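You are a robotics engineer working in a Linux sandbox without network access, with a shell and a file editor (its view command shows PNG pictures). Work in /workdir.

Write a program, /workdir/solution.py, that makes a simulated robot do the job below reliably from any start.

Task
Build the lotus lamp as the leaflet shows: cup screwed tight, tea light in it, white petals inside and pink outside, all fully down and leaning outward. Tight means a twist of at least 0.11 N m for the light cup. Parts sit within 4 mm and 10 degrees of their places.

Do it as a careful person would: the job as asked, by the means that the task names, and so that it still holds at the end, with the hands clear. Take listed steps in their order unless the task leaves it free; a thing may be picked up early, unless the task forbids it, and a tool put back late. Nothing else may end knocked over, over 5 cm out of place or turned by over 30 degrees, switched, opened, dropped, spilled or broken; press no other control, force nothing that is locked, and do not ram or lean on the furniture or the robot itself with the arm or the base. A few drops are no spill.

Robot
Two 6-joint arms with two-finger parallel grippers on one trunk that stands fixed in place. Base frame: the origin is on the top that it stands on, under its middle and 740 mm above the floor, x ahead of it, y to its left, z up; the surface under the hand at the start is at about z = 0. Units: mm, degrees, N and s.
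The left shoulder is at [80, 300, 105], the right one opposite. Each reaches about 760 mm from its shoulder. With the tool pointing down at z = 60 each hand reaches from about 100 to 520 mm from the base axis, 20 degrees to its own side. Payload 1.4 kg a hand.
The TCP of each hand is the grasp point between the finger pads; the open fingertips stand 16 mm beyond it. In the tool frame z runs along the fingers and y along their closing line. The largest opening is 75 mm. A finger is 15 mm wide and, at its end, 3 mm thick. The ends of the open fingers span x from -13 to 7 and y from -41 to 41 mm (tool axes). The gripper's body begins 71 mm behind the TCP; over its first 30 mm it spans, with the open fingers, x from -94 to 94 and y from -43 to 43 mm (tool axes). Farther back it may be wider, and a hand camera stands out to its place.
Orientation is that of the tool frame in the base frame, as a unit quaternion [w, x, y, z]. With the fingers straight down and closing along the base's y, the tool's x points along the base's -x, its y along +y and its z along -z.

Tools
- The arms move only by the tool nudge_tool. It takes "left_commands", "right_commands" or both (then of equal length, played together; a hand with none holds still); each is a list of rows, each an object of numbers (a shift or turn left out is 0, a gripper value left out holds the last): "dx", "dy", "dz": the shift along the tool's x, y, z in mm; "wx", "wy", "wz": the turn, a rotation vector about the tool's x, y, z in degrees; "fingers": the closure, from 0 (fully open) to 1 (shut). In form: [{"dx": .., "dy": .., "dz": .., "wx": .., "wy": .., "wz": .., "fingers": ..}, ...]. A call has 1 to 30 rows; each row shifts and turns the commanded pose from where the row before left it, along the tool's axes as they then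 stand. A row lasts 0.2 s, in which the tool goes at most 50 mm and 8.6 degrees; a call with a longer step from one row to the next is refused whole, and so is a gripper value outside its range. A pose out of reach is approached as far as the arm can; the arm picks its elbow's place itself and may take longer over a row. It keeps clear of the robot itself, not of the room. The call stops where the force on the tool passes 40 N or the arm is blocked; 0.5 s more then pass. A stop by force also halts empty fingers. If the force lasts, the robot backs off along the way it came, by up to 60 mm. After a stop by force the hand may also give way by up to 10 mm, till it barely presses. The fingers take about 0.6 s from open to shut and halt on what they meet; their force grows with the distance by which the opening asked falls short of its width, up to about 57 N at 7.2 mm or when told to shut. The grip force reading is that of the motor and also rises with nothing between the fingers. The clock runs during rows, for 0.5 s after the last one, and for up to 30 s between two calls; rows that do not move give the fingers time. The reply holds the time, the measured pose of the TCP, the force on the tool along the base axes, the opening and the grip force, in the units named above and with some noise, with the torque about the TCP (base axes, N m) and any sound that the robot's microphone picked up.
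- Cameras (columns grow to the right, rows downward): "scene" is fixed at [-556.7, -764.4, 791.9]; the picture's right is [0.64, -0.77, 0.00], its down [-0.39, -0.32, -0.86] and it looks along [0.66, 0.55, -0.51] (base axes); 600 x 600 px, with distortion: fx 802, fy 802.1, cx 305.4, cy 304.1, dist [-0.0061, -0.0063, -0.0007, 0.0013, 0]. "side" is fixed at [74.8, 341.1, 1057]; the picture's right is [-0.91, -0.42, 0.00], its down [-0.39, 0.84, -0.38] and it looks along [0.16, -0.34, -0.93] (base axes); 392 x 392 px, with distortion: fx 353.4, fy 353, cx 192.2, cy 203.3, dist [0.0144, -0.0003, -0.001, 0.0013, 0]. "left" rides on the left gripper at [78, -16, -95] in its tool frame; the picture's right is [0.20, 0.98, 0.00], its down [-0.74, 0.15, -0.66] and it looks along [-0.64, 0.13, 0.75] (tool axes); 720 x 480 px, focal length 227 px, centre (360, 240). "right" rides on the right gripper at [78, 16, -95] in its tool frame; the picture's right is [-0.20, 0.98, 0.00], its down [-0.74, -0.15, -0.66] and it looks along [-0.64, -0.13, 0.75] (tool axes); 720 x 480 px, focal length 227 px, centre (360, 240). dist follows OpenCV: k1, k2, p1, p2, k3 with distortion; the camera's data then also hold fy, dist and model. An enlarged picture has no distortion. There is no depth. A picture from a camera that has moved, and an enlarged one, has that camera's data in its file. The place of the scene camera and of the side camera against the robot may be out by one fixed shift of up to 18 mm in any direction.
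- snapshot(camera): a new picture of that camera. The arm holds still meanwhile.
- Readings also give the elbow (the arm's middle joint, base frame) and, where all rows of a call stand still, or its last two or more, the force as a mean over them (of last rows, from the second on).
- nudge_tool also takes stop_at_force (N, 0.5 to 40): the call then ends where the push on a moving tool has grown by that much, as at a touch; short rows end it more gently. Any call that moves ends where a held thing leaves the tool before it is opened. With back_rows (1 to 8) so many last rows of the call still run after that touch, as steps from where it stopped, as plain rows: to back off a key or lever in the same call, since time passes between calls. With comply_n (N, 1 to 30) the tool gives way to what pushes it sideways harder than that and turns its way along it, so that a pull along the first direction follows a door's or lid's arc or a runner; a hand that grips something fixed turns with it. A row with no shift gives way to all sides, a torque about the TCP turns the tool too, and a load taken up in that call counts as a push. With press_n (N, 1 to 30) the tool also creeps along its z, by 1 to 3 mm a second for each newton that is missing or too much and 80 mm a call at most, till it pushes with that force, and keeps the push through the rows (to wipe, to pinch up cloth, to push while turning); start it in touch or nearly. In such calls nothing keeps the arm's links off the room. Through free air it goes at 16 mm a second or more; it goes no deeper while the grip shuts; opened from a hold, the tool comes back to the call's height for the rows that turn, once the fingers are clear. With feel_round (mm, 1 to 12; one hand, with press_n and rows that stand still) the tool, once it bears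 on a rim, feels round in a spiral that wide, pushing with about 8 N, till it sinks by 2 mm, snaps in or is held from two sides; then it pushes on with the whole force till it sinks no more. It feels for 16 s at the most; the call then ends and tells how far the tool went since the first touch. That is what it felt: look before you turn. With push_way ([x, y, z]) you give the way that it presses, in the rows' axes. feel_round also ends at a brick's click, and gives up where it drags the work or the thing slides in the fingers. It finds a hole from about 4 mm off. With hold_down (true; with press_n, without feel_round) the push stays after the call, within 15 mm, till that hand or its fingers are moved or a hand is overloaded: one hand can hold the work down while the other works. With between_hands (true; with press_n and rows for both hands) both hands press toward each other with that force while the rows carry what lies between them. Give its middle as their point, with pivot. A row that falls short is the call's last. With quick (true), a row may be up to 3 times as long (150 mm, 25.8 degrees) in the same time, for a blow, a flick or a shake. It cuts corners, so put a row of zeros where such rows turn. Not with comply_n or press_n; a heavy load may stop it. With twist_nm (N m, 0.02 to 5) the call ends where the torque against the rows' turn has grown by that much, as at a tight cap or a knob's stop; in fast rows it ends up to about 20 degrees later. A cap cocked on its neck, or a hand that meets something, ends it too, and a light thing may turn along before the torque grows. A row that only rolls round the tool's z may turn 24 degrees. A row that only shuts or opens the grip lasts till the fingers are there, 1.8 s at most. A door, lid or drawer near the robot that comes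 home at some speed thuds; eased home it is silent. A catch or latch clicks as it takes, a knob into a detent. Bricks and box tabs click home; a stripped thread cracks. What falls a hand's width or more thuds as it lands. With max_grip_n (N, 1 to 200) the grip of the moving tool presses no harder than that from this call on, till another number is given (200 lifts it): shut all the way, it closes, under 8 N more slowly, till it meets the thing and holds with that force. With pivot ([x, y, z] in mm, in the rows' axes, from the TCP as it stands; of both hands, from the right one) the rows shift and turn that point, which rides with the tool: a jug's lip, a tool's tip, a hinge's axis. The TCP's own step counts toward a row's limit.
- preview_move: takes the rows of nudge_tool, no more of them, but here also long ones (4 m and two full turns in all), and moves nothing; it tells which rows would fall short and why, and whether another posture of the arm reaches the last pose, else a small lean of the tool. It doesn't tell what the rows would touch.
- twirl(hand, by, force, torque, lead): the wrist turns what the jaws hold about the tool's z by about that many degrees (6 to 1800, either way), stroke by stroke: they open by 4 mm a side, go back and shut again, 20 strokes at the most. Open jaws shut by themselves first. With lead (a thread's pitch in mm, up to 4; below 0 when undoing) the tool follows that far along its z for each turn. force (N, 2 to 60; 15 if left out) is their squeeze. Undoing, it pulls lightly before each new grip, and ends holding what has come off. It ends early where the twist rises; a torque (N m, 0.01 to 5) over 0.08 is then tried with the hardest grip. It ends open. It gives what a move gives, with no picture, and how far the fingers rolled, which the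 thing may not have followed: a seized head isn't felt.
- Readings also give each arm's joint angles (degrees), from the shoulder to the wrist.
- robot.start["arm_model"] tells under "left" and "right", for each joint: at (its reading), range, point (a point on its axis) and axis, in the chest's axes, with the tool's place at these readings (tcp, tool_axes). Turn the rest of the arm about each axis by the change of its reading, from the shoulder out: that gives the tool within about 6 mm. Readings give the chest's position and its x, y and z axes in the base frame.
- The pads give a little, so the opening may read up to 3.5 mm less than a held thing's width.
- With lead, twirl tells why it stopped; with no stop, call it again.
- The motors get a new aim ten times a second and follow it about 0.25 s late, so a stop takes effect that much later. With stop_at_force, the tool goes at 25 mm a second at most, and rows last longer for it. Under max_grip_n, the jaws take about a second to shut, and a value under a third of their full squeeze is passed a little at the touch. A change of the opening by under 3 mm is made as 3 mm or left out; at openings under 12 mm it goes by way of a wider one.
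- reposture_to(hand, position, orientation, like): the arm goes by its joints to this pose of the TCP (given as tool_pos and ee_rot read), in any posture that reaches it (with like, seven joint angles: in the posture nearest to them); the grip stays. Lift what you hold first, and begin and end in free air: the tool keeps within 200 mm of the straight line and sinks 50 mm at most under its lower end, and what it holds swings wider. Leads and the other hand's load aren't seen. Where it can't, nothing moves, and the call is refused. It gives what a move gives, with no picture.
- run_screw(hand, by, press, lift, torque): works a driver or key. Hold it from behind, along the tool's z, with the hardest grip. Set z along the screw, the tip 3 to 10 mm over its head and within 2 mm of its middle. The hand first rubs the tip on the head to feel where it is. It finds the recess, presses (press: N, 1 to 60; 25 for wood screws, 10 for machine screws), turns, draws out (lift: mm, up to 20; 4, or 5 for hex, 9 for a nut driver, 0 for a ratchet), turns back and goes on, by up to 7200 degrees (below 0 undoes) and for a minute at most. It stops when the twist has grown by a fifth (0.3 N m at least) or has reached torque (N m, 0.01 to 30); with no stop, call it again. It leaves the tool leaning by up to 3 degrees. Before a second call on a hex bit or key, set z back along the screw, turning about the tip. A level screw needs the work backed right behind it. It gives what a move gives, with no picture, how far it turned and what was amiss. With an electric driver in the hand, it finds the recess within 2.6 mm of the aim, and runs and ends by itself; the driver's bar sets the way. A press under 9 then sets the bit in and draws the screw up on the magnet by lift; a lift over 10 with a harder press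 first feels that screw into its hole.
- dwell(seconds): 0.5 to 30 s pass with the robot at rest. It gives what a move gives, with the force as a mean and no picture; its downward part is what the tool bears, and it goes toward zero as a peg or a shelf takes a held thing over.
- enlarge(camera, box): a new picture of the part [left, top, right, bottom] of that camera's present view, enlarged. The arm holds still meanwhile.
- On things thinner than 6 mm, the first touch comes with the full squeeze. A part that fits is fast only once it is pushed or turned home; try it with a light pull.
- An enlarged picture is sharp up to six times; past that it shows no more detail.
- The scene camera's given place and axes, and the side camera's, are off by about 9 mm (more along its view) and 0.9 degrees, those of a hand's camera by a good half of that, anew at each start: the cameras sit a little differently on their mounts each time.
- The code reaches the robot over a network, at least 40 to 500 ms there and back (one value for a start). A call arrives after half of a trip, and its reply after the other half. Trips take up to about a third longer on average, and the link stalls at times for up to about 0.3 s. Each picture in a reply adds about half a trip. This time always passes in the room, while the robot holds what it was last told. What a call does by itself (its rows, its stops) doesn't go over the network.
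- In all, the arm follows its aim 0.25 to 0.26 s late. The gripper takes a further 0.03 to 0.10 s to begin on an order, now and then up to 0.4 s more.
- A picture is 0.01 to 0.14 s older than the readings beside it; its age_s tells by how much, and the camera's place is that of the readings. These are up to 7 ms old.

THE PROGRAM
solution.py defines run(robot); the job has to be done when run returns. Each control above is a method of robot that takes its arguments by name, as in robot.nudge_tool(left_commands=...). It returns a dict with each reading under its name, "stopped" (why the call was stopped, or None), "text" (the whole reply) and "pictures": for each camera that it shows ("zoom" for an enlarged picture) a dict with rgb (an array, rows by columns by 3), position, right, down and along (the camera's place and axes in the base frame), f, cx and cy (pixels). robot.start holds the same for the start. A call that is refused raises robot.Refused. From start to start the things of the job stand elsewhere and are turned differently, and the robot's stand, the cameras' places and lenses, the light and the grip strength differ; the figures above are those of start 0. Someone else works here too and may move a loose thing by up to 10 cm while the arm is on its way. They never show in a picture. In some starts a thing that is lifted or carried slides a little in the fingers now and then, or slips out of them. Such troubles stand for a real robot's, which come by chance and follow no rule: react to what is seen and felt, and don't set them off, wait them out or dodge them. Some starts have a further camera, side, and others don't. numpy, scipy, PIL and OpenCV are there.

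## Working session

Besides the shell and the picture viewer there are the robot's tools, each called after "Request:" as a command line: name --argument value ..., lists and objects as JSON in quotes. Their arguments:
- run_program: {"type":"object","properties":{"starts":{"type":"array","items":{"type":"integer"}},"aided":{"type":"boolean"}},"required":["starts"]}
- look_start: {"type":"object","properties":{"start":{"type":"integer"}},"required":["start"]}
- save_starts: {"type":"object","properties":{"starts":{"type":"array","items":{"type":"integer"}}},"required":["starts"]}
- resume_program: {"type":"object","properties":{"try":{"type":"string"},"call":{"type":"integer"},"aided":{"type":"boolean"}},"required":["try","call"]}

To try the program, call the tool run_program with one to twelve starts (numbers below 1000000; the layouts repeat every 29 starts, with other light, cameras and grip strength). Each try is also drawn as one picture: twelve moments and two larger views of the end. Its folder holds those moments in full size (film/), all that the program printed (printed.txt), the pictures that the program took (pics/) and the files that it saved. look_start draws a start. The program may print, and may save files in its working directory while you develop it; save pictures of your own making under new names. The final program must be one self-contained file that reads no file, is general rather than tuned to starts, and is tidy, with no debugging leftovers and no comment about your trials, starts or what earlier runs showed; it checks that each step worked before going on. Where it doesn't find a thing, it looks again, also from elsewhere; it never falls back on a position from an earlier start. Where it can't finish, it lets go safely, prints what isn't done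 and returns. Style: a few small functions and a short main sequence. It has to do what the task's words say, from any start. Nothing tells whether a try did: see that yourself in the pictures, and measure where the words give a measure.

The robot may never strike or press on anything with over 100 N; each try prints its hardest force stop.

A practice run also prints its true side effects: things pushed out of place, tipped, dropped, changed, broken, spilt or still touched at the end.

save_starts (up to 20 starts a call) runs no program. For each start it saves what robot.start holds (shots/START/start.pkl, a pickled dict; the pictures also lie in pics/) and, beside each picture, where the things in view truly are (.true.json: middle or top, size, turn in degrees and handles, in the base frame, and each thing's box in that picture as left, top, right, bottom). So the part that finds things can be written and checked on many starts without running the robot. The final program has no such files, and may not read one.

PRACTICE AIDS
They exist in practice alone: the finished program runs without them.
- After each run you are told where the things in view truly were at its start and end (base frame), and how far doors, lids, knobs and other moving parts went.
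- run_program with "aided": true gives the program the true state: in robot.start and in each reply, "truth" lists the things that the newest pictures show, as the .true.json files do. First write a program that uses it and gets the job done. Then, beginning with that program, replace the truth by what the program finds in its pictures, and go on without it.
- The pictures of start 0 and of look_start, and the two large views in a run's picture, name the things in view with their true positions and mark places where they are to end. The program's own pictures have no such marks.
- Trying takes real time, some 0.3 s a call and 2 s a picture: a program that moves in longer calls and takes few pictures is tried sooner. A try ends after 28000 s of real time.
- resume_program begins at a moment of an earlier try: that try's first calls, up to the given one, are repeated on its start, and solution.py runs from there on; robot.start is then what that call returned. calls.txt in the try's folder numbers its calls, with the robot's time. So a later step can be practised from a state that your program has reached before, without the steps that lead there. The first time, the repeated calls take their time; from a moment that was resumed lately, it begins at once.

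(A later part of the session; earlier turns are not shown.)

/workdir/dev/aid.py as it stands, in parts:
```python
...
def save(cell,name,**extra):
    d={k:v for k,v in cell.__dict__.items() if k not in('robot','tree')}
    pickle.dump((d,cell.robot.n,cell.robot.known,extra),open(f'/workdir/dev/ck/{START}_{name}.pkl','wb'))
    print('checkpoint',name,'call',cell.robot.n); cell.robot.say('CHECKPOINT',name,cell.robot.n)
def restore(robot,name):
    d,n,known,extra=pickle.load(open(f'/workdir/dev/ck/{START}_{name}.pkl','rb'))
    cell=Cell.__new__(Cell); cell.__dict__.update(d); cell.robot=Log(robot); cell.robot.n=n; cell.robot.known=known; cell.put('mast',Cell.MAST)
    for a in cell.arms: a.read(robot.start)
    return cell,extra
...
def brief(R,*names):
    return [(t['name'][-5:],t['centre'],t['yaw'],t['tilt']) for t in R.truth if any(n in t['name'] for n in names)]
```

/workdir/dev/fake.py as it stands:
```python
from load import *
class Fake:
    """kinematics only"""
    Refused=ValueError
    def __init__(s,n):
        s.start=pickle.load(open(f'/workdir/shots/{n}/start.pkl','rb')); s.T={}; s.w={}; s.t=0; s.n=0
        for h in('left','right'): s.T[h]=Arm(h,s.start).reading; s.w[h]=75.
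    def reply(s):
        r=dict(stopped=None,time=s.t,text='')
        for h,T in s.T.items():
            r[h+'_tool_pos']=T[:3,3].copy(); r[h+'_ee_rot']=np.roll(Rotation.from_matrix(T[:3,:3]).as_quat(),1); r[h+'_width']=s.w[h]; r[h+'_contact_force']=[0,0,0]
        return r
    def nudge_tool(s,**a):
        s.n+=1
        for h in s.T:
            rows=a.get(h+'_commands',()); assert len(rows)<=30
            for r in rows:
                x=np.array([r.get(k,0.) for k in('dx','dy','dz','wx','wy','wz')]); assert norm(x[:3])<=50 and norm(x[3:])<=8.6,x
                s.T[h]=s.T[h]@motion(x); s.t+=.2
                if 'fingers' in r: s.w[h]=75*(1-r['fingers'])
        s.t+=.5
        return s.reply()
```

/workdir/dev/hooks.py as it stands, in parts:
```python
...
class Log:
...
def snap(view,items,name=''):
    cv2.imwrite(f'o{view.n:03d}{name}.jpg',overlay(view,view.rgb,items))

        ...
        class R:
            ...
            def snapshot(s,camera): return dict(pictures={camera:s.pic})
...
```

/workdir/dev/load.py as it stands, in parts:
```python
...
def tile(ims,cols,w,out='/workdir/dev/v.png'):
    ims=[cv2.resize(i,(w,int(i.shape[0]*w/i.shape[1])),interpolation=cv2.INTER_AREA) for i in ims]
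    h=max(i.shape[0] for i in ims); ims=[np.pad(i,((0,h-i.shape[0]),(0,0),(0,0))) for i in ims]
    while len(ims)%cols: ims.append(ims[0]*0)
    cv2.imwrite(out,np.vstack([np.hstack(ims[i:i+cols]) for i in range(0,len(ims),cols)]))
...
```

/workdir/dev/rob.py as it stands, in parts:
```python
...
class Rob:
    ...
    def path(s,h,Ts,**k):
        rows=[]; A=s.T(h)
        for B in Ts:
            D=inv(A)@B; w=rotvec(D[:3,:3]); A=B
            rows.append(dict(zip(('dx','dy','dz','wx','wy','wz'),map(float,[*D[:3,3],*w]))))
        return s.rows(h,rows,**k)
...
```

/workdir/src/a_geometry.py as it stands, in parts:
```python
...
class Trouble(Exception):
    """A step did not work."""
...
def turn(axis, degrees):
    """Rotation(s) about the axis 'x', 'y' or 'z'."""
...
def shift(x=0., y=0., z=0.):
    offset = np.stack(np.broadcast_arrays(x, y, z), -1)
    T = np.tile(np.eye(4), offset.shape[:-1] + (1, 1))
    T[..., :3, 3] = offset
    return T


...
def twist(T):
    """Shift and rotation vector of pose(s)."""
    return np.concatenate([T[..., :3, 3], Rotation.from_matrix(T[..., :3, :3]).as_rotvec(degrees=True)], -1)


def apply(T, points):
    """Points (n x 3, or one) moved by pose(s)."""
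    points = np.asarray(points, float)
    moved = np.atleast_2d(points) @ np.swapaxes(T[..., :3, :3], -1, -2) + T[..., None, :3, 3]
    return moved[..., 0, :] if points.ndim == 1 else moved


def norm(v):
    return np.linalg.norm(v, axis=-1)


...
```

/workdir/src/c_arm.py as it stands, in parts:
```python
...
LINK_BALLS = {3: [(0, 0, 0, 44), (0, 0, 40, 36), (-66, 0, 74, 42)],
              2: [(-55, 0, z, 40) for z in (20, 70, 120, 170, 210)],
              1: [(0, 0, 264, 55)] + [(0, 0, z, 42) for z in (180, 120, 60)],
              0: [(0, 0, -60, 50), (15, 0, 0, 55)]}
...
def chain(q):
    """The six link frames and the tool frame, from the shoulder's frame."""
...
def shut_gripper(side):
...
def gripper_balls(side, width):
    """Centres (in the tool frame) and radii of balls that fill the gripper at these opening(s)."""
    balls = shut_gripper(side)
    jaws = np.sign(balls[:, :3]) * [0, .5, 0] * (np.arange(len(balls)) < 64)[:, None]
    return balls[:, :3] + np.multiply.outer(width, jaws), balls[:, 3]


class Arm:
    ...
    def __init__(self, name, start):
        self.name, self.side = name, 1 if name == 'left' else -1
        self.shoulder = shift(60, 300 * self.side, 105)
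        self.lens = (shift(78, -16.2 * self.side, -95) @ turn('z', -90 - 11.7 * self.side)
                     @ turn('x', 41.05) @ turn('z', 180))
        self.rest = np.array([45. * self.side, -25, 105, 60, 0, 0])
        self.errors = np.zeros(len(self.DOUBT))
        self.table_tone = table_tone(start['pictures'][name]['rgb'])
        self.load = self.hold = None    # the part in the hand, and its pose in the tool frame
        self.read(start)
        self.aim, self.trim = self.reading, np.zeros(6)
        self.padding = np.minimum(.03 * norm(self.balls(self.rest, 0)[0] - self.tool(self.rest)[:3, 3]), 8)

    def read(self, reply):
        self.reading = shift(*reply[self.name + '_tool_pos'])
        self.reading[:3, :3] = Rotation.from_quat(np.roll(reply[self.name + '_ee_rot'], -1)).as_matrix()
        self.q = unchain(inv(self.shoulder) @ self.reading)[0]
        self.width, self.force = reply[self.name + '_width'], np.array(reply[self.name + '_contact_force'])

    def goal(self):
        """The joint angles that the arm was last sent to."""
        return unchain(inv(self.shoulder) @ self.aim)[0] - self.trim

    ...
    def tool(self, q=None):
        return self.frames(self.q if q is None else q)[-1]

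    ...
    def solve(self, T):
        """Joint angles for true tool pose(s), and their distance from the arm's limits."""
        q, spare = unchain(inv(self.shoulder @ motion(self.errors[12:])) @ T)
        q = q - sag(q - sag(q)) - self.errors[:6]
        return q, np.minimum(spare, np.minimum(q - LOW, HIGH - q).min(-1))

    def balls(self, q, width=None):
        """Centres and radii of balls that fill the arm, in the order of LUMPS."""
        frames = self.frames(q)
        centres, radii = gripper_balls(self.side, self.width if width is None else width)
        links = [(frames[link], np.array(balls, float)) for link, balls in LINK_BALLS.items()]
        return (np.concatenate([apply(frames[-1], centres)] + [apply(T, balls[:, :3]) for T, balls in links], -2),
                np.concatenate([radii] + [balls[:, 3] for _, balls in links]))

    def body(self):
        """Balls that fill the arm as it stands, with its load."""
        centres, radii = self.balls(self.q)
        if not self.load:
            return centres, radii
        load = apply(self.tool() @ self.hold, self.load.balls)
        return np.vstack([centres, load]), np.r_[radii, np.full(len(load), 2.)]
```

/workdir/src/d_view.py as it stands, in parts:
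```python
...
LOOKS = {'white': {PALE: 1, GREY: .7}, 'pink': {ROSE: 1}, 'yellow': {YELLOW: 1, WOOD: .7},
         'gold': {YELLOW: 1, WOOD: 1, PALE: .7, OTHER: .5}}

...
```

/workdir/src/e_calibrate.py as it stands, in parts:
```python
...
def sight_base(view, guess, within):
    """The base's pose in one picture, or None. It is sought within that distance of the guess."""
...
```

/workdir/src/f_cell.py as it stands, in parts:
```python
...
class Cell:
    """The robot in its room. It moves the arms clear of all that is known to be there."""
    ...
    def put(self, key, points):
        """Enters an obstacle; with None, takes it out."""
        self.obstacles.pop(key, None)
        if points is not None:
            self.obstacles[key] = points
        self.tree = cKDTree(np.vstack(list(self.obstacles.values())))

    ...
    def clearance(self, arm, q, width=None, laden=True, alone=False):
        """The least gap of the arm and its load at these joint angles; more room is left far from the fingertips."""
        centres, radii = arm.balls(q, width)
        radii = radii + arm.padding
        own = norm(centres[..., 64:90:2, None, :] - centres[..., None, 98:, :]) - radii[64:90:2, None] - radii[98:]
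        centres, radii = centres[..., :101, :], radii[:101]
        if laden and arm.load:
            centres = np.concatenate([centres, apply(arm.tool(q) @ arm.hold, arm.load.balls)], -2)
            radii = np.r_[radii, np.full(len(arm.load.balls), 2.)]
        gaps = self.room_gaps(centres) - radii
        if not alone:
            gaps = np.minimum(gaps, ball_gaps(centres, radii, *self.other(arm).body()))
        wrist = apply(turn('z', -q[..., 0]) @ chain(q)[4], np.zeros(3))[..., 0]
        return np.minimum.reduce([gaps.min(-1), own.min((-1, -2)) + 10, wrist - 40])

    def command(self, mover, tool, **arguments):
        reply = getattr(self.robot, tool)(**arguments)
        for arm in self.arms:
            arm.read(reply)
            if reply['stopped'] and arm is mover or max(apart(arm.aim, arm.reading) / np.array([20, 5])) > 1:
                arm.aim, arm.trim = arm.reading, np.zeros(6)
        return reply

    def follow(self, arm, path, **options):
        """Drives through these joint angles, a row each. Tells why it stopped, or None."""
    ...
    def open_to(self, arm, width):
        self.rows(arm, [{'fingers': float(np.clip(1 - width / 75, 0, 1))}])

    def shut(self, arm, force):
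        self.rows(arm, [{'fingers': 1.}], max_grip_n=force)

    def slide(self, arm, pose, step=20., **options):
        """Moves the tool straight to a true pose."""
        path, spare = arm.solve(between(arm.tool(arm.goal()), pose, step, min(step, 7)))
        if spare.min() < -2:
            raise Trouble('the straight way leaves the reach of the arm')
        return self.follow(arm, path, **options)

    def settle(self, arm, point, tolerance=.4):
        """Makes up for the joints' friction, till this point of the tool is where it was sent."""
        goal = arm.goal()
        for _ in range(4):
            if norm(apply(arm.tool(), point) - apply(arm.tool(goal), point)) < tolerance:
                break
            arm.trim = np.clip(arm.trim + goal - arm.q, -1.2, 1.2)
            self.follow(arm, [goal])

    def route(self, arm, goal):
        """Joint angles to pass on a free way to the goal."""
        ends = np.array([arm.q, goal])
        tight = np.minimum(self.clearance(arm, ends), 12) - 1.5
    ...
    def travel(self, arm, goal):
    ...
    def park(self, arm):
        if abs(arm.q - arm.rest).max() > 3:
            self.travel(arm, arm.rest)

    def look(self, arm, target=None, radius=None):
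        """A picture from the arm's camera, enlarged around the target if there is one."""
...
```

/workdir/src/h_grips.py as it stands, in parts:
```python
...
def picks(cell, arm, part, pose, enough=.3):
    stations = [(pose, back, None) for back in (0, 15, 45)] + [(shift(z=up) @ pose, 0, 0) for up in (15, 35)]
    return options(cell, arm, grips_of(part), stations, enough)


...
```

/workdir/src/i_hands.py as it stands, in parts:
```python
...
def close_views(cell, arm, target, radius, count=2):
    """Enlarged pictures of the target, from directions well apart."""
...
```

```bash
cd /workdir; cat > dev/t8.py <<'E'
import sys,re; sys.path.insert(0,'dev')
from load import *
from fake import Fake
cell=Cell(Fake(0)); arm=cell.arms[0]
out=pickle.load(open('runs/014_start0/probe.pkl','rb'))
Q=[];H=[]
for m,p,t in out:
    g=re.search(r'\(row (\d+): the arm would meet',t); k=int(g[1])-1 if g else None
    if k is not None and k<7: continue
    Q.append(p[-1] if k is None else (p[k]+p[k-1])/2); H.append(k is not None)
Q=np.array(Q);H=np.array(H)
g=arm.guard(Q,75.)
print('hit',np.percentile(g[H],[0,5,25,50,75,90,95,98,100])); print('free',np.percentile(g[~H],[0,5,10,25,50]))
for q,x in zip(Q[H&(g>0)],g[H&(g>0)]): print(q.round(0),x.round(0))
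print(arm.guard(np.array([19.5,-28,144,68,16,-68]),75.))
E
python - <<'E'
s=open('src/c_arm.py').read()
s=s.replace('''    def body(self):''','''    def guard(self, q, width):
        """The gap between the hand and the rest of the robot as the robot itself reckons it, by its readings."""
        frames = chain(q)
        centres, radii = gripper_balls(self.side, width)
        centres, radii = centres[..., OUTERMOST, :], radii[OUTERMOST]
        own = [(frames[link], np.array(LINK_BALLS[link], float)) for link in (1, 0)] + [(inv(self.shoulder), self.stand)]
        own = [(apply(inv(frames[-1]) @ T, balls[:, :3]), balls[:, 3]) for T, balls in own]
        return np.min([(norm(centres[..., None, :] - others[..., None, :, :]) - radii[:, None] - other_radii).min((-1, -2))
                       for others, other_radii in own], 0)

    def body(self):''')
s=s.replace('''        self.errors = np.zeros''','''        self.stand = np.array([(60 + x, 300 * self.side + y, z, r) for x, y, z, r in PLATE_BALLS] + [(0, 0, 30, 68)], float)
        self.errors = np.zeros''')
s=s.replace('''LUMPS =''','''PLATE_BALLS = [(x, s * y, z, r) for s in (-1, 1) for x, y, z, r in ((-18, 82, -8, 26), (18, 82, -8, 26), (0, 50, 10, 45))]
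OUTERMOST = [0, 1, 4, 5, 22, 23, 30, 31, 38, 39, 46, 47, 48, 49, 54, 55, 56, 57, 60, 61, 62, 63, 74, 77, 83, 84]
LUMPS =''')
open('src/c_arm.py','w').write(s)
E
python - <<'E'
import sys; sys.path.insert(0,'/workdir/dev')
from load import *
b=shut_gripper(1); print(len(b))
for i,x in enumerate(b): print(i,x,end=' | ')
E
python dev/t8.py
```

```text
90
0 [-2.  -2.3 13.5  2.3] | 1 [-2.   2.3 13.5  2.3] | 2 [ 1.25 -2.3  13.5   2.3 ] | 3 [ 1.25  2.3  13.5   2.3 ] | 4 [ 4.5 -2.3 13.5  2.3] | 5 [ 4.5  2.3 13.5  2.3] | 6 [-8.  -2.8  7.   2.8] | 7 [-8.   2.8  7.   2.8] | 8 [-4.  -2.8  7.   2.8] | 9 [-4.   2.8  7.   2.8] | 10 [ 0.  -2.8  7.   2.8] | 11 [0.  2.8 7.  2.8] | 12 [ 4.  -2.8  7.   2.8] | 13 [4.  2.8 7.  2.8] | 14 [-14.   -3.5   0.    3.5] | 15 [-14.    3.5   0.    3.5] | 16 [-8.  -3.5  0.   3.5] | 17 [-8.   3.5  0.   3.5] | 18 [-2.  -3.5  0.   3.5] | 19 [-2.   3.5  0.   3.5] | 20 [ 4.  -3.5  0.   3.5] | 21 [4.  3.5 0.  3.5] | 22 [-20.   -4.5  -8.    4.5] | 23 [-20.    4.5  -8.    4.5] | 24 [-12.33  -4.5   -8.     4.5 ] | 25 [-12.33   4.5   -8.     4.5 ] | 26 [-4.67 -4.5  -8.    4.5 ] | 27 [-4.67  4.5  -8.    4.5 ] | 28 [ 3.  -4.5 -8.   4.5] | 29 [ 3.   4.5 -8.   4.5] | 30 [-27.   -6.5 -18.    6.5] | 31 [-27.    6.5 -18.    6.5] | 32 [-17.33  -6.5  -18.     6.5 ] | 33 [-17.33   6.5  -18.     6.5 ] | 34 [ -7.67  -6.5  -18.     6.5 ] | 35 [ -7.67   6.5  -18.     6.5 ] | 36 [  2.   -6.5 -18.    6.5] | 37 [  2.    6.5 -18.    6.5] | 38 [-34.  -9. -30.   9.] | 39 [-34.   9. -30.   9.] | 40 [-22.67  -9.   -30.     9.  ] | 41 [-22.67   9.   -30.     9.  ] | 42 [-11.33  -9.   -30.     9.  ] | 43 [-11.33   9.   -30.     9.  ] | 44 [  0.  -9. -30.   9.] | 45 [  0.   9. -30.   9.] | 46 [-48. -13. -44.  13.] | 47 [-48.  13. -44.  13.] | 48 [-33.33 -13.   -44.    13.  ] | 49 [-33.33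  13.   -44.    13.  ] | 50 [-18.67 -13.   -44.    13.  ] | 51 [-18.67  13.   -44.    13.  ] | 52 [ -4. -13. -44.  13.] | 53 [ -4.  13. -44.  13.] | 54 [-84. -19. -62.  14.] | 55 [-84.  19. -62.  14.] | 56 [-64. -19. -62.  14.] | 57 [-64.  19. -62.  14.] | 58 [-44. -19. -62.  14.] | 59 [-44.  19. -62.  14.] | 60 [-24. -19. -62.  14.] | 61 [-24.  19. -62.  14.] | 62 [ -4. -19. -62.  14.] | 63 [ -4.  19. -62.  14.] | 64 [-80. -33. -75.  14.] | 65 [-80. -11. -75.  14.] | 66 [-80.  11. -75.  14.] | 67 [-80.  33. -75.  14.] | 68 [-56. -33. -75.  14.] | 69 [-56. -11. -75.  14.] | 70 [-56.  11. -75.  14.] | 71 [-56.  33. -75.  14.] | 72 [-32. -33. -75.  14.] | 73 [-32. -11. -75.  14.] | 74 [-32.  11. -75.  14.] | 75 [-32.  33. -75.  14.] | 76 [ -8. -33. -75.  14.] | 77 [ -8. -11. -75.  14.] | 78 [ -8.  11. -75.  14.] | 79 [ -8.  33. -75.  14.] | 80 [ -44.    0. -105.   32.] | 81 [ -44.    0. -135.   32.] | 82 [ -44.    0. -165.   32.] | 83 [-76.   0. -98.  20.] | 84 [  85.  -17. -104.   22.] | 85 [  -5.    -2.5 -115.     8. ] | 86 [  10.   -5. -115.    8.] | 87 [  25.    -7.5 -115.     8. ] | 88 [  40.  -10. -115.    8.] | 89 [  55.   -12.5 -115.     8. ] | hit [-33.07 -19.31 -11.56  -5.29   3.58  24.35  42.08  59.3   78.01]
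free [-23.56  -6.76  -3.9    2.77  20.4 ]
[108.  27. 123.  76.  19. -29.] 13.0
[-81. -22. 137.  66. -11. -51.] 17.0
[-59. -15. 133.  83.  23.  73.] 4.0
[ 73. -26. 146.  58. -11.  75.] 15.0
[-61.  16. 121.  85. -10. -22.] 26.0
[ 47. -36. 135.  79.   6.  33.] 1.0
[ 87.  15. 125.  76.   2. -66.] 18.0
[ 69.   5. 127.  73.  -7. -24.] 24.0
[-57. -25. 146.  59.  38.  91.] 20.0
[ 10. -24. 135.  77.  14. -24.] 3.0
[102.  -7. 134.  78.  -1.  44.] 1.0
[116. -13. 134.  78.   3. -39.] 1.0
[ 68. -34. 156.  47.  17. -68.] 16.0
[ 76.  -9. 134.  80. -16. -61.] 1.0
[  2. -10. 132.  83. -19.  24.] 1.0
[-86.  -4. 134.  66. -16.  24.] 15.0
[-40. -17. 135.  73.   6. -64.] 11.0
[ 91. -34. 139.  68.  -4. -80.] 6.0
[127. -34. 133.  81.   6. -51.] 2.0
[ 46. -10. 134.  70. -13. -27.] 18.0
[-72. -27. 137.  75. -10. -47.] 2.0
[-21.  -7. 137.  58. -33.  10.] 4.0
[-78.  31. 131.  73. -24.  45.] 3.0
[  64.  -13.  134.   83.  -13. -111.] 1.0
[-63.   3. 136.  80. -23. -59.] 2.0
[-84. -31. 141.  66.   7.  93.] 9.0
[-84.  29. 120.  79. -11. -43.] 15.0
[ 51. -57. 160.  48. -18. -87.] 14.0
[-80.   4. 120.  80.  34.  96.] 4.0
[-96.  -9. 129.  73. -14.  15.] 8.0
[-93.  12. 125.  77. -22. -67.] 17.0
[-46. -18. 133.  79.  -6. -57.] 2.0
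[-47. -43. 138.  82.  -9. -23.] 1.0
[-19. -10. 132.  80.   4.  44.] 1.0
[-28.   1. 141.  83. -47. -86.] 6.0
[ 61. -29. 142.  65. -29. -82.] 6.0
[-80.  19.  90.  76. -11. -59.] 35.0
[-74.  27. 104.  80.   5. -79.] 5.0
[-106.  -17.  125.   51.  -28.   75.] 60.0
[-80.   7.  97.  81. -11. -79.] 52.0
[-94. -24. 139.  44.   8.  70.] 7.0
[-93.   8. 109.  63. -21.  22.] 8.0
[-84.  12.  87.  80. -21. -69.] 78.0
[-97.  23.  93.  66. -31. -30.] 3.0
[-94.   7. 112.  73.  -2.  50.] 20.0
[-91.   6.  95.  76.   1.  31.] 41.0
[-88.   9.  93.  81.   6.  43.] 48.0
[-96.  31.  78.  80.  -8.  58.] 2.0
[-97.  16.  97.  81. -16.  84.] 29.0
[-99.  17.  99.  55. -26.  21.] 2.0
[-100.   -6.  108.   72.  -24.    7.] 59.0
[-100.   13.  103.   85.  -24.  -38.] 5.0
[-92. -21. 137.  37.  -7.  19.] 8.0
[-96. -15. 132.  40. -12.  94.] 40.0
[-85.  16. 101.  83.   4.  40.] 28.0
[-101.    4.  110.   41.  -41.   15.] 35.0
[-88.  32. 125.  -2. -59.  68.] 55.0
[-85.   2. 107.  53. -27. -74.] 46.0
[-89.  14.  90.  80.   4.  -2.] 18.0
[-96.   9. 107.  68. -28.  18.] 6.0
[-77.  15. 108.  49.  -3. -51.] 8.0
[-93.  29.  76.  85.  -2.  73.] 31.0
[-107.  -11.  123.   21.  -39.   38.] 57.0
[-102.    2.  112.   40.  -42.   36.] 37.0
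[-90.  15.  95.  81.  -7.  23.] 29.0
[-104.  -11.  119.   78.  -54.   25.] 63.0
[-87.  21.  82.  82. -27. -52.] 62.0
-6.824174508624935
```

```bash
cd /workdir; cat >> dev/t8.py <<'E'
print('=====')
own=np.array([m=='own' for m,p,t in out if not((g:=re.search(r'\(row (\d+): the arm would meet',t)) and int(g[1])-1<7)])
c,r=gripper_balls(1,75.); C=apply(arm.shoulder@chain(Q)[-1],c)-[60,300,0]
g0=arm.guard(Q,75.); mast=(cdist((C+[60,300,0]).reshape(-1,3),Cell.MAST).min(1).reshape(len(Q),-1)-r).min(1)
sel=own&(mast>20)
for hx,hy,hz in ((37,100,20),(37,100,45),(37,100,70),(45,105,70),(50,110,70),(37,100,90)):
    d=(norm(np.maximum(abs(C-[0,0,hz/2])-[hx,hy,hz/2],0))-r).min(1)
    g=np.minimum(g0,d); print(hx,hy,hz,'hit',np.sort(g[H&sel])[-12:].round(0),'free',np.sort(g[~H&sel])[:10].round(0))
for i in np.where(H&sel&(g0>8))[0]:
    d=norm(np.maximum(abs(C[i]-[0,0,35])-[37,100,35],0))-r; print(Q[i].round(0),g0[i].round(0),d.min().round(0),d.argmin(),C[i,d.argmin()].round(0))
E
python dev/t8.py | sed -n '/=====/,$p'
```

```text
=====
37 100 20 hit [ 9. 11. 14. 15. 15. 15. 15. 17. 18. 20. 21. 24.] free [-14. -13. -10. -10. -10. -10.  -7.  -7.  -7.  -7.]
37 100 45 hit [ 3.  4.  4.  6.  6.  7.  7.  8.  9. 10. 11. 13.] free [-14. -13. -10. -10. -10. -10.  -7.  -7.  -7.  -7.]
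37 100 70 hit [1. 2. 2. 2. 3. 3. 3. 3. 4. 4. 8. 8.] free [-14. -14. -13. -13. -10. -10. -10. -10.  -7.  -7.]
45 105 70 hit [-0.  1.  1.  1.  1.  2.  2.  3.  3.  4.  4.  5.] free [-14. -14. -13. -13. -11. -10. -10. -10. -10.  -9.]
50 110 70 hit [-0. -0.  0.  1.  1.  1.  1.  2.  2.  3.  4.  4.] free [-14. -14. -13. -13. -13. -10. -10. -10. -10.  -9.]
37 100 90 hit [1. 1. 1. 1. 2. 3. 3. 3. 3. 4. 8. 8.] free [-14. -14. -14. -13. -10. -10. -10. -10.  -9.  -7.]
[108.  27. 123.  76.  19. -29.] 13.0 3.0 5 [ 15. 105.  32.]
[-81. -22. 137.  66. -11. -51.] 17.0 -4.0 29 [ 35. -95.  70.]
[ 73. -26. 146.  58. -11.  75.] 15.0 -7.0 46 [ 25. 105.  74.]
[-61.  16. 121.  85. -10. -22.] 26.0 3.0 4 [  33. -105.   45.]
[ 87.  15. 125.  76.   2. -66.] 18.0 -2.0 1 [35. 98. 38.]
[ 69.   5. 127.  73.  -7. -24.] 24.0 8.0 5 [  2. 111.  47.]
[-57. -25. 146.  59.  38.  91.] 20.0 -3.0 52 [  20. -109.   74.]
[ 68. -34. 156.  47.  17. -68.] 16.0 -13.0 57 [ 33. 101.  55.]
[-86.  -4. 134.  66. -16.  24.] 15.0 -2.0 12 [  38. -101.   38.]
[-40. -17. 135.  73.   6. -64.] 11.0 -3.0 13 [ 36. -86.  67.]
[ 46. -10. 134.  70. -13. -27.] 18.0 3.0 21 [ 30. 106.  66.]
[-84. -31. 141.  66.   7.  93.] 9.0 -1.0 34 [  32. -104.   74.]
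[-84.  29. 120.  79. -11. -43.] 15.0 1.0 21 [  42. -101.   46.]
[ 51. -57. 160.  48. -18. -87.] 14.0 -12.0 59 [27. 88. 72.]
[-96.  -9. 129.  73. -14.  15.] 8.0 10.0 4 [   7. -112.   60.]
```

```bash
cd /workdir; python - <<'E'
s=open('src/c_arm.py').read()
a=s.index('    def guard('); b=s.index('    def body(self)')
s=s[:a]+'''    def guard(self, q, width):
        """The gap between the hand and the rest of the robot, as the robot itself reckons it from its readings."""
        frames = [self.shoulder @ frame for frame in chain(q)]
        centres, radii = gripper_balls(self.side, width)
        centres, radii = apply(frames[-1], centres[..., OUTERMOST, :]), radii[OUTERMOST]
        gaps = [norm(np.maximum(abs(centres - middle) - half, 0)) - radii
                for middle, half in (((60, 300 * self.side, 0), (42, 104, 70)), ((0, 0, 0), (52, 52, 75)))]
        gaps += [norm(centres - apply(frames[link], ball[:3])[..., None, :]) - radii - ball[3]
                 for link in (1, 0) for ball in LINK_BALLS[link]]
        return np.min(gaps, (0, -1))

'''+s[b:]
import re
s=re.sub(r'        self.stand = .*\n','',s); s=re.sub(r'PLATE_BALLS = .*\n','',s)
s=re.sub(r'OUTERMOST = .*\n','OUTERMOST = [0, 1, 4, 5, 14, 15, 20, 21, 30, 31, 36, 37, 46, 47, 52, 53, 54, 55, 58, 59, 62, 63, 64, 67, 83, 84]\n',s)
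open('src/c_arm.py','w').write(s)
s=open('src/f_cell.py').read()
s=s.replace("""        return np.minimum.reduce([gaps.min(-1), own.min((-1, -2)) + 10, wrist - 40])""",
"""        guard = arm.guard(q, arm.width if width is None else width)
        return np.minimum.reduce([gaps.min(-1), own.min((-1, -2)) + 15, 3 * (guard - 3), wrist - 40])""")
s=s.replace("""        reply = getattr(self.robot, tool)(**arguments)
""","""        reply = dict(getattr(self.robot, tool)(**arguments))
        if 'out of reach' in reply['text']:
            reply['stopped'] = reply['stopped'] or 'out of reach'
""")
s=s.replace('''        goal = arm.goal()
        for _ in range(4):
            if norm(apply(arm.tool(), point) - apply(arm.tool(goal), point)) < tolerance:
                break
            arm.trim = np.clip(arm.trim + goal - arm.q, -1.2, 1.2)
            self.follow(arm, [goal])
''','''        goal = arm.goal()
        for attempt in range(5):
            miss = norm(apply(arm.tool(), point) - apply(arm.tool(goal), point))
            if miss < tolerance or attempt == 4:
                break
            arm.trim = np.clip(arm.trim + goal - arm.q, -1.5, 1.5)
            self.follow(arm, [goal])
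        if miss > 2.5:
            raise Trouble('the %s hand does not get to its place' % arm.name)
''')
open('src/f_cell.py','w').write(s)
E
python dev/t8.py | head -2
cat > solution.py <<'E'
import sys
sys.path.insert(0,'/workdir/dev')
from aid import *
def run(robot):
    cell,X=restore(robot,'cal'); R=cell.robot; base=X['base']; G=X['G']
    arm=cell.arms[0]; cell.park(cell.other(arm))
    key,part,pose=[t for t in X['things'] if t[1] is CUP][0]
    views=close_views(cell,arm,apply(pose,part.centre),50)
    f=fit(part,pose,views,(6,6,1.5,1,1,1)); print('cup',twist(f.pose),twist(pose),f.share,f.count)
    for v in views: snap(v,[(part,f.pose)])
    pose=shift(*f.pose[:3,3]); cell.put(key,None)
    opts=picks(cell,arm,part,pose)
    lean=lambda g:(g.pose[2,0])
    A=np.arange(0,360,5.)
    def span(g): return (arm.solve(base@shift(z=58)@turn('z',A)@g.pose)[1]>2).sum()
    grip=min(opts,key=lambda g:opts[g]-span(g)/2); print(lean(grip),span(grip)*5,opts[grip])
    cell.put(key,apply(pose,part.skin))
    cell.open_to(arm,grip.opening)
    cell.travel(arm,arm.solve(pose@grip.pose@shift(z=-45))[0]); cell.put(key,None)
    v=cell.look(arm,apply(pose,part.centre),50); f=fit(part,pose,views+[v],(2,2,1,1,1,1)); snap(v,[(part,f.pose)]); print(twist(f.pose),f.share)
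    pose=shift(*f.pose[:3,3])
    cell.slide(arm,pose@grip.pose,10); cell.settle(arm,FINGERTIPS)
    cell.shut(arm,20); print('w',arm.width)
    arm.load,arm.hold=part,inv(arm.tool())@pose
    cell.slide(arm,shift(z=40)@arm.tool(arm.goal()))
    v=cell.look(arm,apply(arm.tool()@arm.hold,part.centre),50); f=fit(part,arm.tool()@arm.hold,[v],(2,2,2,2,2,2)); snap(v,[(part,f.pose)]); print('inhand',twist(inv(arm.tool()@arm.hold)@f.pose),f.share)
    ok=(arm.solve(base@shift(z=[[52],[76]])@turn('z',A)@inv(arm.hold))[1]>2).all(0)
    first=A[np.argmax(ok&~np.roll(ok,-1))]; print('first',first,ok.sum()*5)
    over=base@shift(z=72)@turn('z',first-5)
    mid=base@shift(z=85)@turn('z',first-ok.sum()*2.5)
    cell.travel(arm,arm.solve(mid@inv(arm.hold))[0])
    cell.travel(arm,arm.solve(over@inv(arm.hold))[0]); cell.settle(arm,arm.hold[:3,3])
    v=cell.look(arm,apply(base,BASE.centre),90); fb=sight_base(v,base,15); print('base',twist(inv(base)@fb.pose),fb.share)
    f=fit(part,arm.tool()@arm.hold,[v],(2,2,2,2,2,2)); snap(v,[(part,f.pose),(BASE,fb.pose)]); print('cup rel base',twist(inv(fb.pose)@f.pose))
    other=cell.other(arm)
    for v in close_views(cell,other,apply(base,BASE.centre),90):
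        fb2=sight_base(v,base,15); f2=fit(part,arm.tool()@arm.hold,[v],(2,2,2,2,2,2))
        if fb2: snap(v,[(part,f2.pose),(BASE,fb2.pose)]); print('other: base',twist(inv(base)@fb2.pose),'cup',twist(inv(fb2.pose)@f2.pose),f2.share)
    print(brief(R,'cup','base'))
    save(cell,'over',**X,first=first,over=over,span=ok.sum()*5)
E
```

```text
hit [-19.71 -14.   -10.94  -6.15  -2.36  23.79  44.4   55.45  69.9 ]
free [-20.18  -9.59  -4.23   1.24  16.93]
```

Request:
resume_program --try "011_start0" --call 39 --aided true

```text
start 0: the program ran to its end; ended at 107 s after 25 calls; force stops 0; side effects: lo cup is still touched; picture: runs/015_start0/film.png
truly, at the start (base frame, mm): lotus base middle [387.0, 7.0, 32.0], turned 94.0 degrees; lotus petal middle [273.0, 288.0, 24.0], turned -112.0 degrees; lotus petal middle [301.0, 412.0, 4.0], turned 36.0 degrees; lotus petal middle [165.0, -50.0, 4.0], turned -142.0 degrees; lotus petal middle [499.0, 151.0, 4.0], turned 177.0 degrees; lotus petal middle [349.0, 134.0, 23.0], turned -2.0 degrees; lotus petal middle [531.0, -272.0, 4.0], turned -66.0 degrees; lotus petal middle [104.0, -152.0, 11.0], turned 57.0 degrees; lotus petal middle [401.0, -358.0, 11.0], turned -80.0 degrees; lotus petal middle [206.0, -285.0, 4.0], turned 92.0 degrees; lotus petal middle [206.0, -148.0, 11.0], turned -162.0 degrees; battery tea light middle [248.0, 9.0, 23.0], turned -107.0 degrees; light cup middle [195.0, 187.0, 14.0], turned -120.0 degrees; petal rack middle [347.0, 225.0, 14.0], turned -90.0 degrees; petal rack middle [347.0, -225.0, 14.0], turned -90.0 degrees; tail feather middle [407.0, -457.0, 10.0], turned -2.0 degrees
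truly, at the end (base frame, mm): lotus base middle [387.0, 7.0, 32.0], turned 94.0 degrees; lotus petal middle [273.0, 288.0, 24.0], turned -112.0 degrees; lotus petal middle [301.0, 412.0, 4.0], turned 36.0 degrees; lotus petal middle [165.0, -50.0, 4.0], turned -142.0 degrees; lotus petal middle [499.0, 151.0, 4.0], turned 177.0 degrees; lotus petal middle [349.0, 134.0, 23.0], turned -2.0 degrees; lotus petal middle [531.0, -272.0, 4.0], turned -66.0 degrees; lotus petal middle [104.0, -152.0, 11.0], turned 57.0 degrees; lotus petal middle [401.0, -358.0, 11.0], turned -80.0 degrees; lotus petal middle [206.0, -285.0, 4.0], turned 92.0 degrees; lotus petal middle [206.0, -148.0, 11.0], turned -162.0 degrees; battery tea light middle [248.0, 9.0, 23.0], turned -107.0 degrees; light cup middle [384.0, 6.0, 87.0], turned -81.0 degrees; petal rack middle [347.0, -225.0, 14.0], turned -90.0 degrees; petal rack middle [347.0, 225.0, 14.0], turned -90.0 degrees; leaflet middle [646.0, 0.0, 133.0], turned -90.0 degrees
cup [196.07 183.67  -1.77  -0.2   -2.49  -2.05] [195.54 185.98   0.     0.     0.    -0.62] 0.6941176470588235 118
-0.2079116908177595 185 2.9873215284047916
[196.03 183.63  -2.3   -0.19  -2.3   -1.79] 0.7237354085603113
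w 44.3
inhand [ 4.28 -0.17 -5.7  -0.72  0.25 -0.48] 0.5
first 40.0 145
base [ 0.91  0.37  0.32 -0.14  0.13  0.17] 0.7466666666666667
cup rel base [-2.92 -0.77 73.01  0.12 -1.48 34.44]
other: base [-0.6   0.6  -0.88 -0.01 -0.02 -0.06] cup [-1.91 -0.47 72.53 -1.66 -1.15 34.91] 0.28
other: base [-0.61  0.56 -0.77  0.   -0.   -0.02] cup [-1.93 -0.48 72.53 -1.49 -0.87 34.7 ] 0.28
[(' base', [387.0, 7.0, 32.0], 94.0, 0), ('t cup', [384.0, 6.0, 87.0], -81.0, 0)]
checkpoint over call 64
```

```bash
cd /workdir; cut -c1-230 runs/015_start0/log.txt; cat > dev/ov.py <<'E'
import sys,glob; sys.path.insert(0,'/workdir/dev')
from load import *
run=glob.glob('/workdir/runs/'+sys.argv[1]+'*')[0]
fs=sorted(glob.glob(run+'/o*.jpg'))
if len(sys.argv)>2 and sys.argv[2]!='all':
    a,b=map(int,sys.argv[2].split('-')); fs=[f for f in fs if a<=int(f.split('/')[-1][1:4])<=b]
cols=int(sys.argv[3]) if len(sys.argv)>3 else 3
ims=[cv2.imread(f) for f in fs]
for i,f in zip(ims,fs): cv2.putText(i,f.split('/')[-1][1:-4],(8,40),0,1.2,(255,255,0),2)
tile(ims,cols,1500//cols); print(len(fs))
E
python dev/ov.py 015
```

```text
#40 t=77.4 nudge_tool right n=18  [245.2, -483.7, 232.7] F [0.2, -0.8, 3.6] M [0.0, 0.06, 0.02] w 74.9 0.1 
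    lag [ 1.16  0.34 -1.03] [0.09 0.16 0.59] q [-45. -25. 105.  60.  -0.  -0.]
#41 t=81.9 nudge_tool left n=19  [242.3, 228.3, 67.2] F [-0.4, 1.0, 1.6] M [-0.09, 0.07, -0.05] w 74.9 0.0 
    lag [-0.2   0.15  2.13] [-0.5   0.2   0.09] q [ 17. -16. 143.  49.  38. -34.]
#43 t=84.5 nudge_tool left n=9  [233.8, 157.7, 65.8] F [1.3, -0.2, 1.8] M [0.01, 0.05, -0.07] w 74.9 0.0 
    lag [-1.95  0.73  0.27] [ 0.03  0.25 -0.68] q [-36. -43. 153.  28.  -4. -32.]
#45 t=85.7 nudge_tool left n=1  [233.7, 158.0, 65.1] F [0.0, 1.0, -2.4] M [-0.01, -0.04, -0.04] w 60.1 0.1 
#46 t=87.3 nudge_tool left n=5  [191.2, 192.5, 75.2] F [-0.8, 2.2, -1.6] M [-0.08, -0.06, 0.01] w 60.1 0.0 
    lag [-0.21  0.33  0.3 ] [-0.34 -0.14  0.26] q [-39. -22. 133.  60.  -5. -20.]
#48 t=89.1 nudge_tool left n=5  [199.2, 190.4, 30.8] F [-0.8, -0.4, 1.4] M [0.02, 0.03, 0.05] w 60.1 0.1 
    lag [-0.78  1.12  0.78] [-0.08 -0.08  0.28] q [-38. -18. 140.  48.  -5. -19.]
#49 t=89.9 nudge_tool left n=1  [199.2, 189.1, 28.6] F [-2.0, 1.5, -0.3] M [0.03, 0.05, 0.05] w 60.1 0.1 
    lag [-0.78 -0.18 -1.42] [ 0.12  0.23 -0.05] q [-38. -17. 140.  48.  -5. -19.]
#50 t=90.7 nudge_tool left n=1  [201.3, 188.5, 30.4] F [-1.1, 0.6, -1.3] M [-0.01, -0.02, 0.01] w 60.1 0.0 
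    lag [ 1.32 -0.78  0.38] [-0.03  0.02 -0.07] q [-38. -17. 140.  48.  -5. -19.]
#51 t=91.5 nudge_tool left n=1  [201.4, 188.8, 30.5] F [0.6, -0.8, 0.6] M [-0.03, -0.01, 0.05] w 60.1 0.1 
    lag [ 1.42 -0.48  0.48] [-0.05 -0.09 -0.07] q [-38. -17. 140.  48.  -5. -19.]
#52 t=92.3 nudge_tool left n=1  [198.4, 190.3, 29.7] F [1.9, -1.4, 1.8] M [0.02, 0.0, 0.02] w 60.1 0.1 
    lag [-1.58  1.02 -0.32] [-0.04 -0.09 -0.19] q [-38. -18. 140.  48.  -5. -19.]
#53 t=94.3 nudge_tool left n=1 {'max_grip_n': 20} [198.5, 190.4, 29.6] F [-1.1, -0.2, 0.2] M [-0.01, 0.03, -0.01] w 44.3 16.4 
#54 t=95.6 nudge_tool left n=3  [198.6, 190.9, 68.9] F [-1.7, 0.6, -1.7] M [-0.04, -0.07, -0.01] w 44.3 16.3 
    lag [-1.71  1.33 -1.3 ] [-0.04 -0.09 -0.19] q [-38. -20. 133.  58.  -5. -19.]
#56 t=97.9 nudge_tool left n=7  [389.4, 13.1, 116.5] F [-6.5, 5.3, -3.8] M [0.02, -0.09, 0.04] w 44.3 16.6 
    lag [-0.63  1.84  0.34] [ 0.02 -0.21  0.49] q [-42.  40.  52.  77.   0.   6.]
#57 t=100.5 nudge_tool left n=9  [384.8, 10.3, 102.8] F [4.2, -4.9, 0.5] M [0.03, 0.03, -0.02] w 44.3 16.7 
    lag [-1.    0.29 -0.38] [-0.04  0.05 -0.29] q [-41.  41.  53.  82. -11. -60.]
#58 t=101.3 nudge_tool left n=1  [385.3, 10.1, 103.2] F [-2.9, 2.2, -2.0] M [-0.04, -0.02, -0.02] w 44.3 16.8 
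    lag [-0.5   0.09  0.02] [-0.14 -0.08 -0.31] q [-41.  41.  53.  82. -11. -60.]
#59 t=102.2 nudge_tool left n=1  [385.9, 10.4, 103.1] F [-3.3, 1.8, -1.4] M [0.02, -0.01, -0.02] w 44.3 16.3 
    lag [ 0.1   0.39 -0.08] [-0.16 -0.09 -0.08] q [-41.  41.  53.  82. -11. -60.]
#61 t=106.0 nudge_tool right n=13  [340.6, -63.0, 119.7] F [-0.4, -0.2, 1.5] M [-0.04, 0.02, -0.01] w 74.9 0.0 
    lag [ 0.64 -1.28 -1.5 ] [-0.45 -0.46 -0.13] q [ 17.   6. 119.  36. -44.  94.]
#63 t=107.0 nudge_tool right n=1  [340.6, -63.1, 119.7] F [0.6, 0.4, 0.9] M [-0.08, 0.0, 0.02] w 74.9 0.2 
    lag [ 0.64 -1.38 -1.5 ] [-0.45 -0.46 -0.13] q [ 17.   6. 119.  36. -44.  94.]
CHECKPOINT over 64
7
```

View /workdir/dev/v.png

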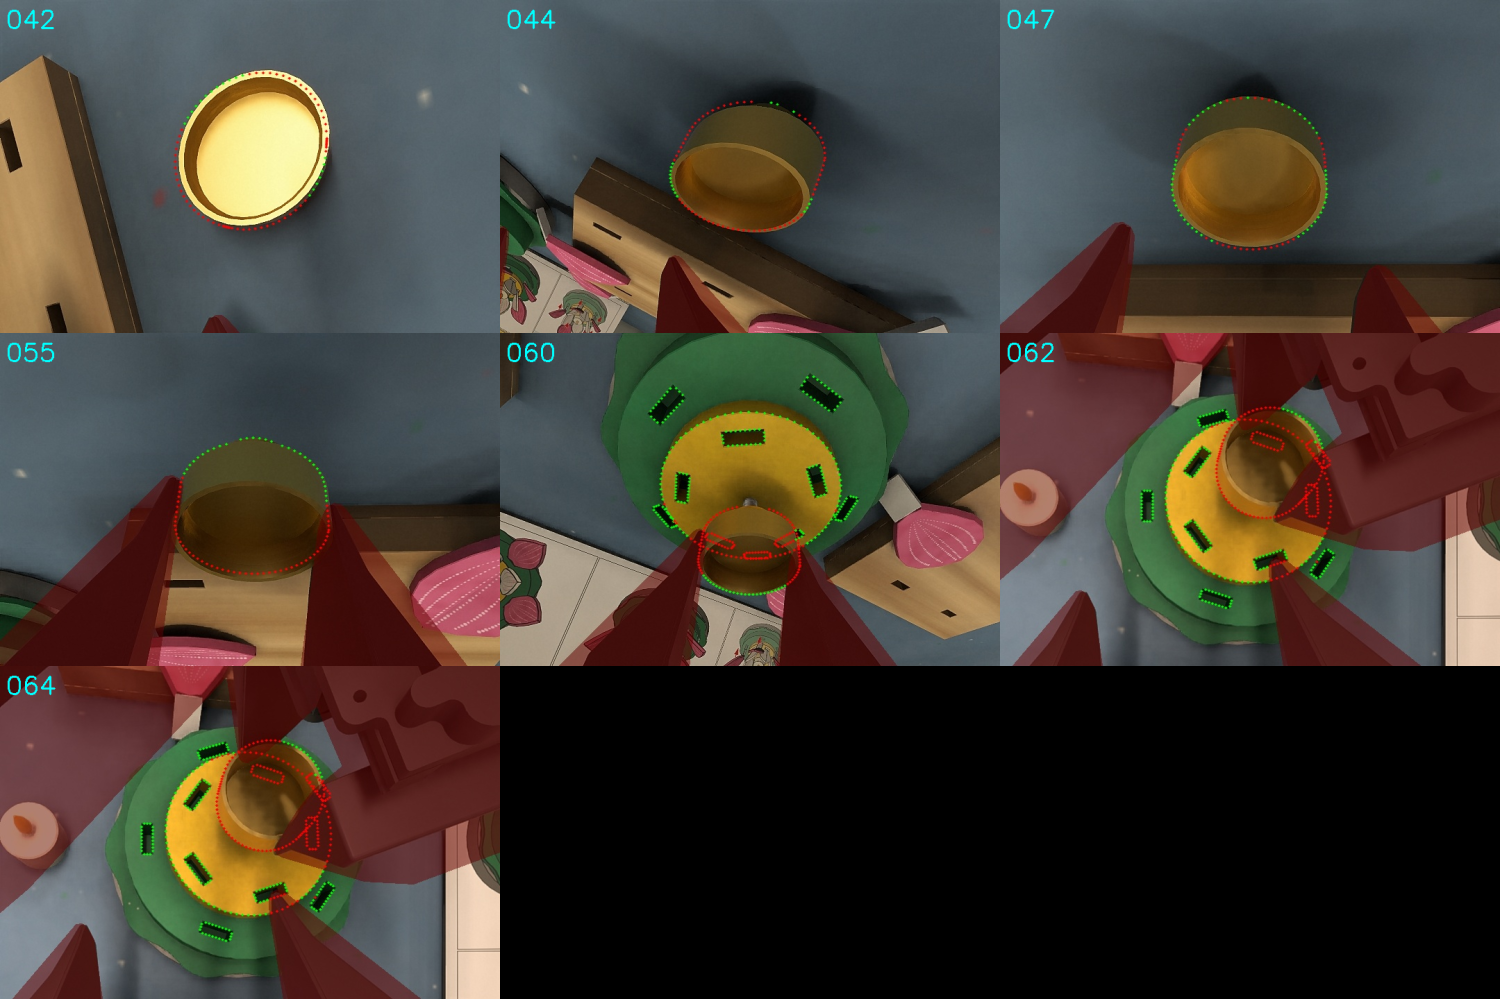

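```bash
cd /workdir; tail -3 runs/015_start0/calls.txt; sed -i "s/'gold': {YELLOW: 1, WOOD: 1, PALE: .7, OTHER: .5}/'gold': {YELLOW: 1, WOOD: 1, GREEN: 1, PALE: .7, GREY: .7, OTHER: .7}/" src/d_view.py
cat > solution.py <<'E'
import sys
sys.path.insert(0,'/workdir/dev')
from aid import *
def run(robot):
    cell,X=restore(robot,'over'); R=cell.robot; base=X['base']; G=X['G']; first=X['first']-5
    arm=cell.arms[0]; other=cell.other(arm)
    cell.slide(other,shift(-40,-60,30)@other.tool())
    def st(tag):
        R.snapshot(camera='side'); print(tag,brief(R,'cup','base'),'z',(arm.tool()@arm.hold)[:3,3].round(1),'F',arm.force,R.last.get('left_moment'))
    arm.hold=inv(arm.tool())@shift(2.0*-1,-.3,.5)@arm.tool()@arm.hold
    at=lambda z,a: base@shift(z=z)@turn('z',a)@inv(arm.hold)
    cell.slide(arm,at(66,first),3); cell.settle(arm,arm.hold[:3,3]); st('66')
    for z in (63,61):
        cell.slide(arm,at(z,first),2); st(z)
    z=61
    for k in range(5):
        print(cell.follow(arm,arm.solve(at(z,first-np.linspace(0,130,19)[1:]))[0],twist_nm=.2)); st('turned')
        cell.open_to(arm,58)
        cell.follow(arm,arm.solve(at(z,first-np.linspace(130,0,19)[1:]))[0]); st('back')
        cell.shut(arm,20)
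    save(cell,'scr',**X)
E
```

```text
62 106.1 s enlarge
63 107.0 s nudge_tool
64 107.0 s enlarge
```

Request:
resume_program --try "015_start0" --call 64 --aided true

```text
start 0: the program ran to its end; ended at 174 s after 41 calls; force stops 0; side effects: lo cup is still touched; picture: runs/016_start0/film.png
truly, at the start (base frame, mm): lotus base middle [387.0, 7.0, 32.0], turned 94.0 degrees; lotus petal middle [273.0, 288.0, 24.0], turned -112.0 degrees; lotus petal middle [301.0, 412.0, 4.0], turned 36.0 degrees; lotus petal middle [165.0, -50.0, 4.0], turned -142.0 degrees; lotus petal middle [499.0, 151.0, 4.0], turned 177.0 degrees; lotus petal middle [349.0, 134.0, 23.0], turned -2.0 degrees; lotus petal middle [531.0, -272.0, 4.0], turned -66.0 degrees; lotus petal middle [104.0, -152.0, 11.0], turned 57.0 degrees; lotus petal middle [401.0, -358.0, 11.0], turned -80.0 degrees; lotus petal middle [206.0, -285.0, 4.0], turned 92.0 degrees; lotus petal middle [206.0, -148.0, 11.0], turned -162.0 degrees; battery tea light middle [248.0, 9.0, 23.0], turned -107.0 degrees; light cup middle [195.0, 187.0, 14.0], turned -120.0 degrees; petal rack middle [347.0, 225.0, 14.0], turned -90.0 degrees; petal rack middle [347.0, -225.0, 14.0], turned -90.0 degrees; tail feather middle [407.0, -457.0, 10.0], turned -2.0 degrees
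truly, at the end (base frame, mm): lotus base middle [387.0, 7.0, 32.0], turned 94.0 degrees; lotus petal middle [273.0, 288.0, 24.0], turned -112.0 degrees; lotus petal middle [301.0, 412.0, 4.0], turned 36.0 degrees; lotus petal middle [165.0, -50.0, 4.0], turned -142.0 degrees; lotus petal middle [499.0, 151.0, 4.0], turned 177.0 degrees; lotus petal middle [349.0, 134.0, 23.0], turned -2.0 degrees; lotus petal middle [531.0, -272.0, 4.0], turned -66.0 degrees; lotus petal middle [104.0, -152.0, 11.0], turned 57.0 degrees; lotus petal middle [401.0, -358.0, 11.0], turned -80.0 degrees; lotus petal middle [206.0, -285.0, 4.0], turned 92.0 degrees; lotus petal middle [206.0, -148.0, 11.0], turned -162.0 degrees; battery tea light middle [248.0, 9.0, 23.0], turned -107.0 degrees; light cup middle [387.0, 7.0, 69.0], turned -5.0 degrees; petal rack middle [347.0, -225.0, 14.0], turned -90.0 degrees; petal rack middle [347.0, 225.0, 14.0], turned -90.0 degrees; leaflet middle [646.0, 0.0, 133.0], turned -90.0 degrees
66 [(' base', [387.0, 7.0, 32.0], 94.0, 0), ('t cup', [385.0, 7.0, 79.0], -81.0, 0)] z [384.3   3.9  64.4] F [ 4.1 -4.6  0.5] None
63 [(' base', [387.0, 7.0, 32.0], 94.0, 0), ('t cup', [386.0, 6.0, 76.0], -81.0, 0)] z [385.    3.9  61.9] F [ 4.2 -2.8  1.5] None
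61 [(' base', [387.0, 7.0, 32.0], 94.0, 0), ('t cup', [386.0, 7.0, 74.0], -81.0, 0)] z [384.7   3.8  59.4] F [ 4.5 -3.7  1.2] None
None
turned [(' base', [387.0, 7.0, 32.0], 94.0, 0), ('t cup', [387.0, 7.0, 75.0], 149.0, 0)] z [385.6   3.   60.4] F [-4.7  3.7 -2.6] None
back [(' base', [387.0, 7.0, 32.0], 94.0, 0), ('t cup', [387.0, 7.0, 71.0], 149.0, 0)] z [385.    3.3  61.4] F [-5.   4.7 -2.5] None
None
turned [(' base', [387.0, 7.0, 32.0], 94.0, 0), ('t cup', [387.0, 7.0, 70.0], 21.0, 0)] z [385.3   4.8  60.8] F [-6.8  5.8  0.9] None
back [(' base', [387.0, 7.0, 32.0], 94.0, 0), ('t cup', [387.0, 7.0, 70.0], 22.0, 0)] z [385.2   4.7  60. ] F [ 5.4 -4.6  0.4] None
None
turned [(' base', [387.0, 7.0, 32.0], 94.0, 0), ('t cup', [387.0, 7.0, 70.0], -107.0, 0)] z [385.7   5.   60.1] F [-7.8  3.9 -0.4] None
back [(' base', [387.0, 7.0, 32.0], 94.0, 0), ('t cup', [387.0, 7.0, 70.0], -107.0, 0)] z [386.6   3.9  61.3] F [-4.5  4.5 -1.4] None
None
turned [(' base', [387.0, 7.0, 32.0], 94.0, 0), ('t cup', [387.0, 7.0, 70.0], 123.0, 0)] z [385.9   4.4  60.5] F [ 1.8 -2.   0.4] None
back [(' base', [387.0, 7.0, 32.0], 94.0, 0), ('t cup', [387.0, 7.0, 70.0], 123.0, 0)] z [387.4   4.4  61.2] F [-4.6  3.5 -2. ] None
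None
turned [(' base', [387.0, 7.0, 32.0], 94.0, 0), ('t cup', [387.0, 7.0, 69.0], -5.0, 0)] z [385.3   4.1  60.2] F [-2.1  1.4  0.4] None
back [(' base', [387.0, 7.0, 32.0], 94.0, 0), ('t cup', [387.0, 7.0, 69.0], -5.0, 0)] z [387.3   4.8  61.5] F [-4.4  4.1 -1.9] None
checkpoint scr call 105
```

```bash
cd /workdir; cat > solution.py <<'E'
import sys
sys.path.insert(0,'/workdir/dev')
from aid import *
def run(robot):
    cell,X=restore(robot,'scr'); R=cell.robot; base=X['base']; G=X['G']; first=X['first']-5
    arm=cell.arms[0]; other=cell.other(arm)
    def st(tag):
        M=R.last.get('left_moment');q=arm.q[5]; R.snapshot(camera='side'); print(tag,[b[1:3] for b in brief(R,'cup','base')],'M',M,round(q))
    at=lambda z,a: base@shift(z=z)@turn('z',a)@inv(arm.hold)
    z=57
    cell.open_to(arm,58); cell.slide(arm,at(z,first)); cell.shut(arm,20)
    for k in range(7):
        s=cell.follow(arm,arm.solve(at(z,first-np.linspace(0,130,28)[1:]))[0],twist_nm=.15); st(s)
        cell.open_to(arm,58)
        now=twist(inv(base)@arm.tool()@arm.hold)[5]
        cell.follow(arm,arm.solve(at(z,np.linspace(now,first,19)[1:]))[0])
        cell.shut(arm,20)
        if k==2: save(cell,'scr2',**X)
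E
```

```text
(no output)
```

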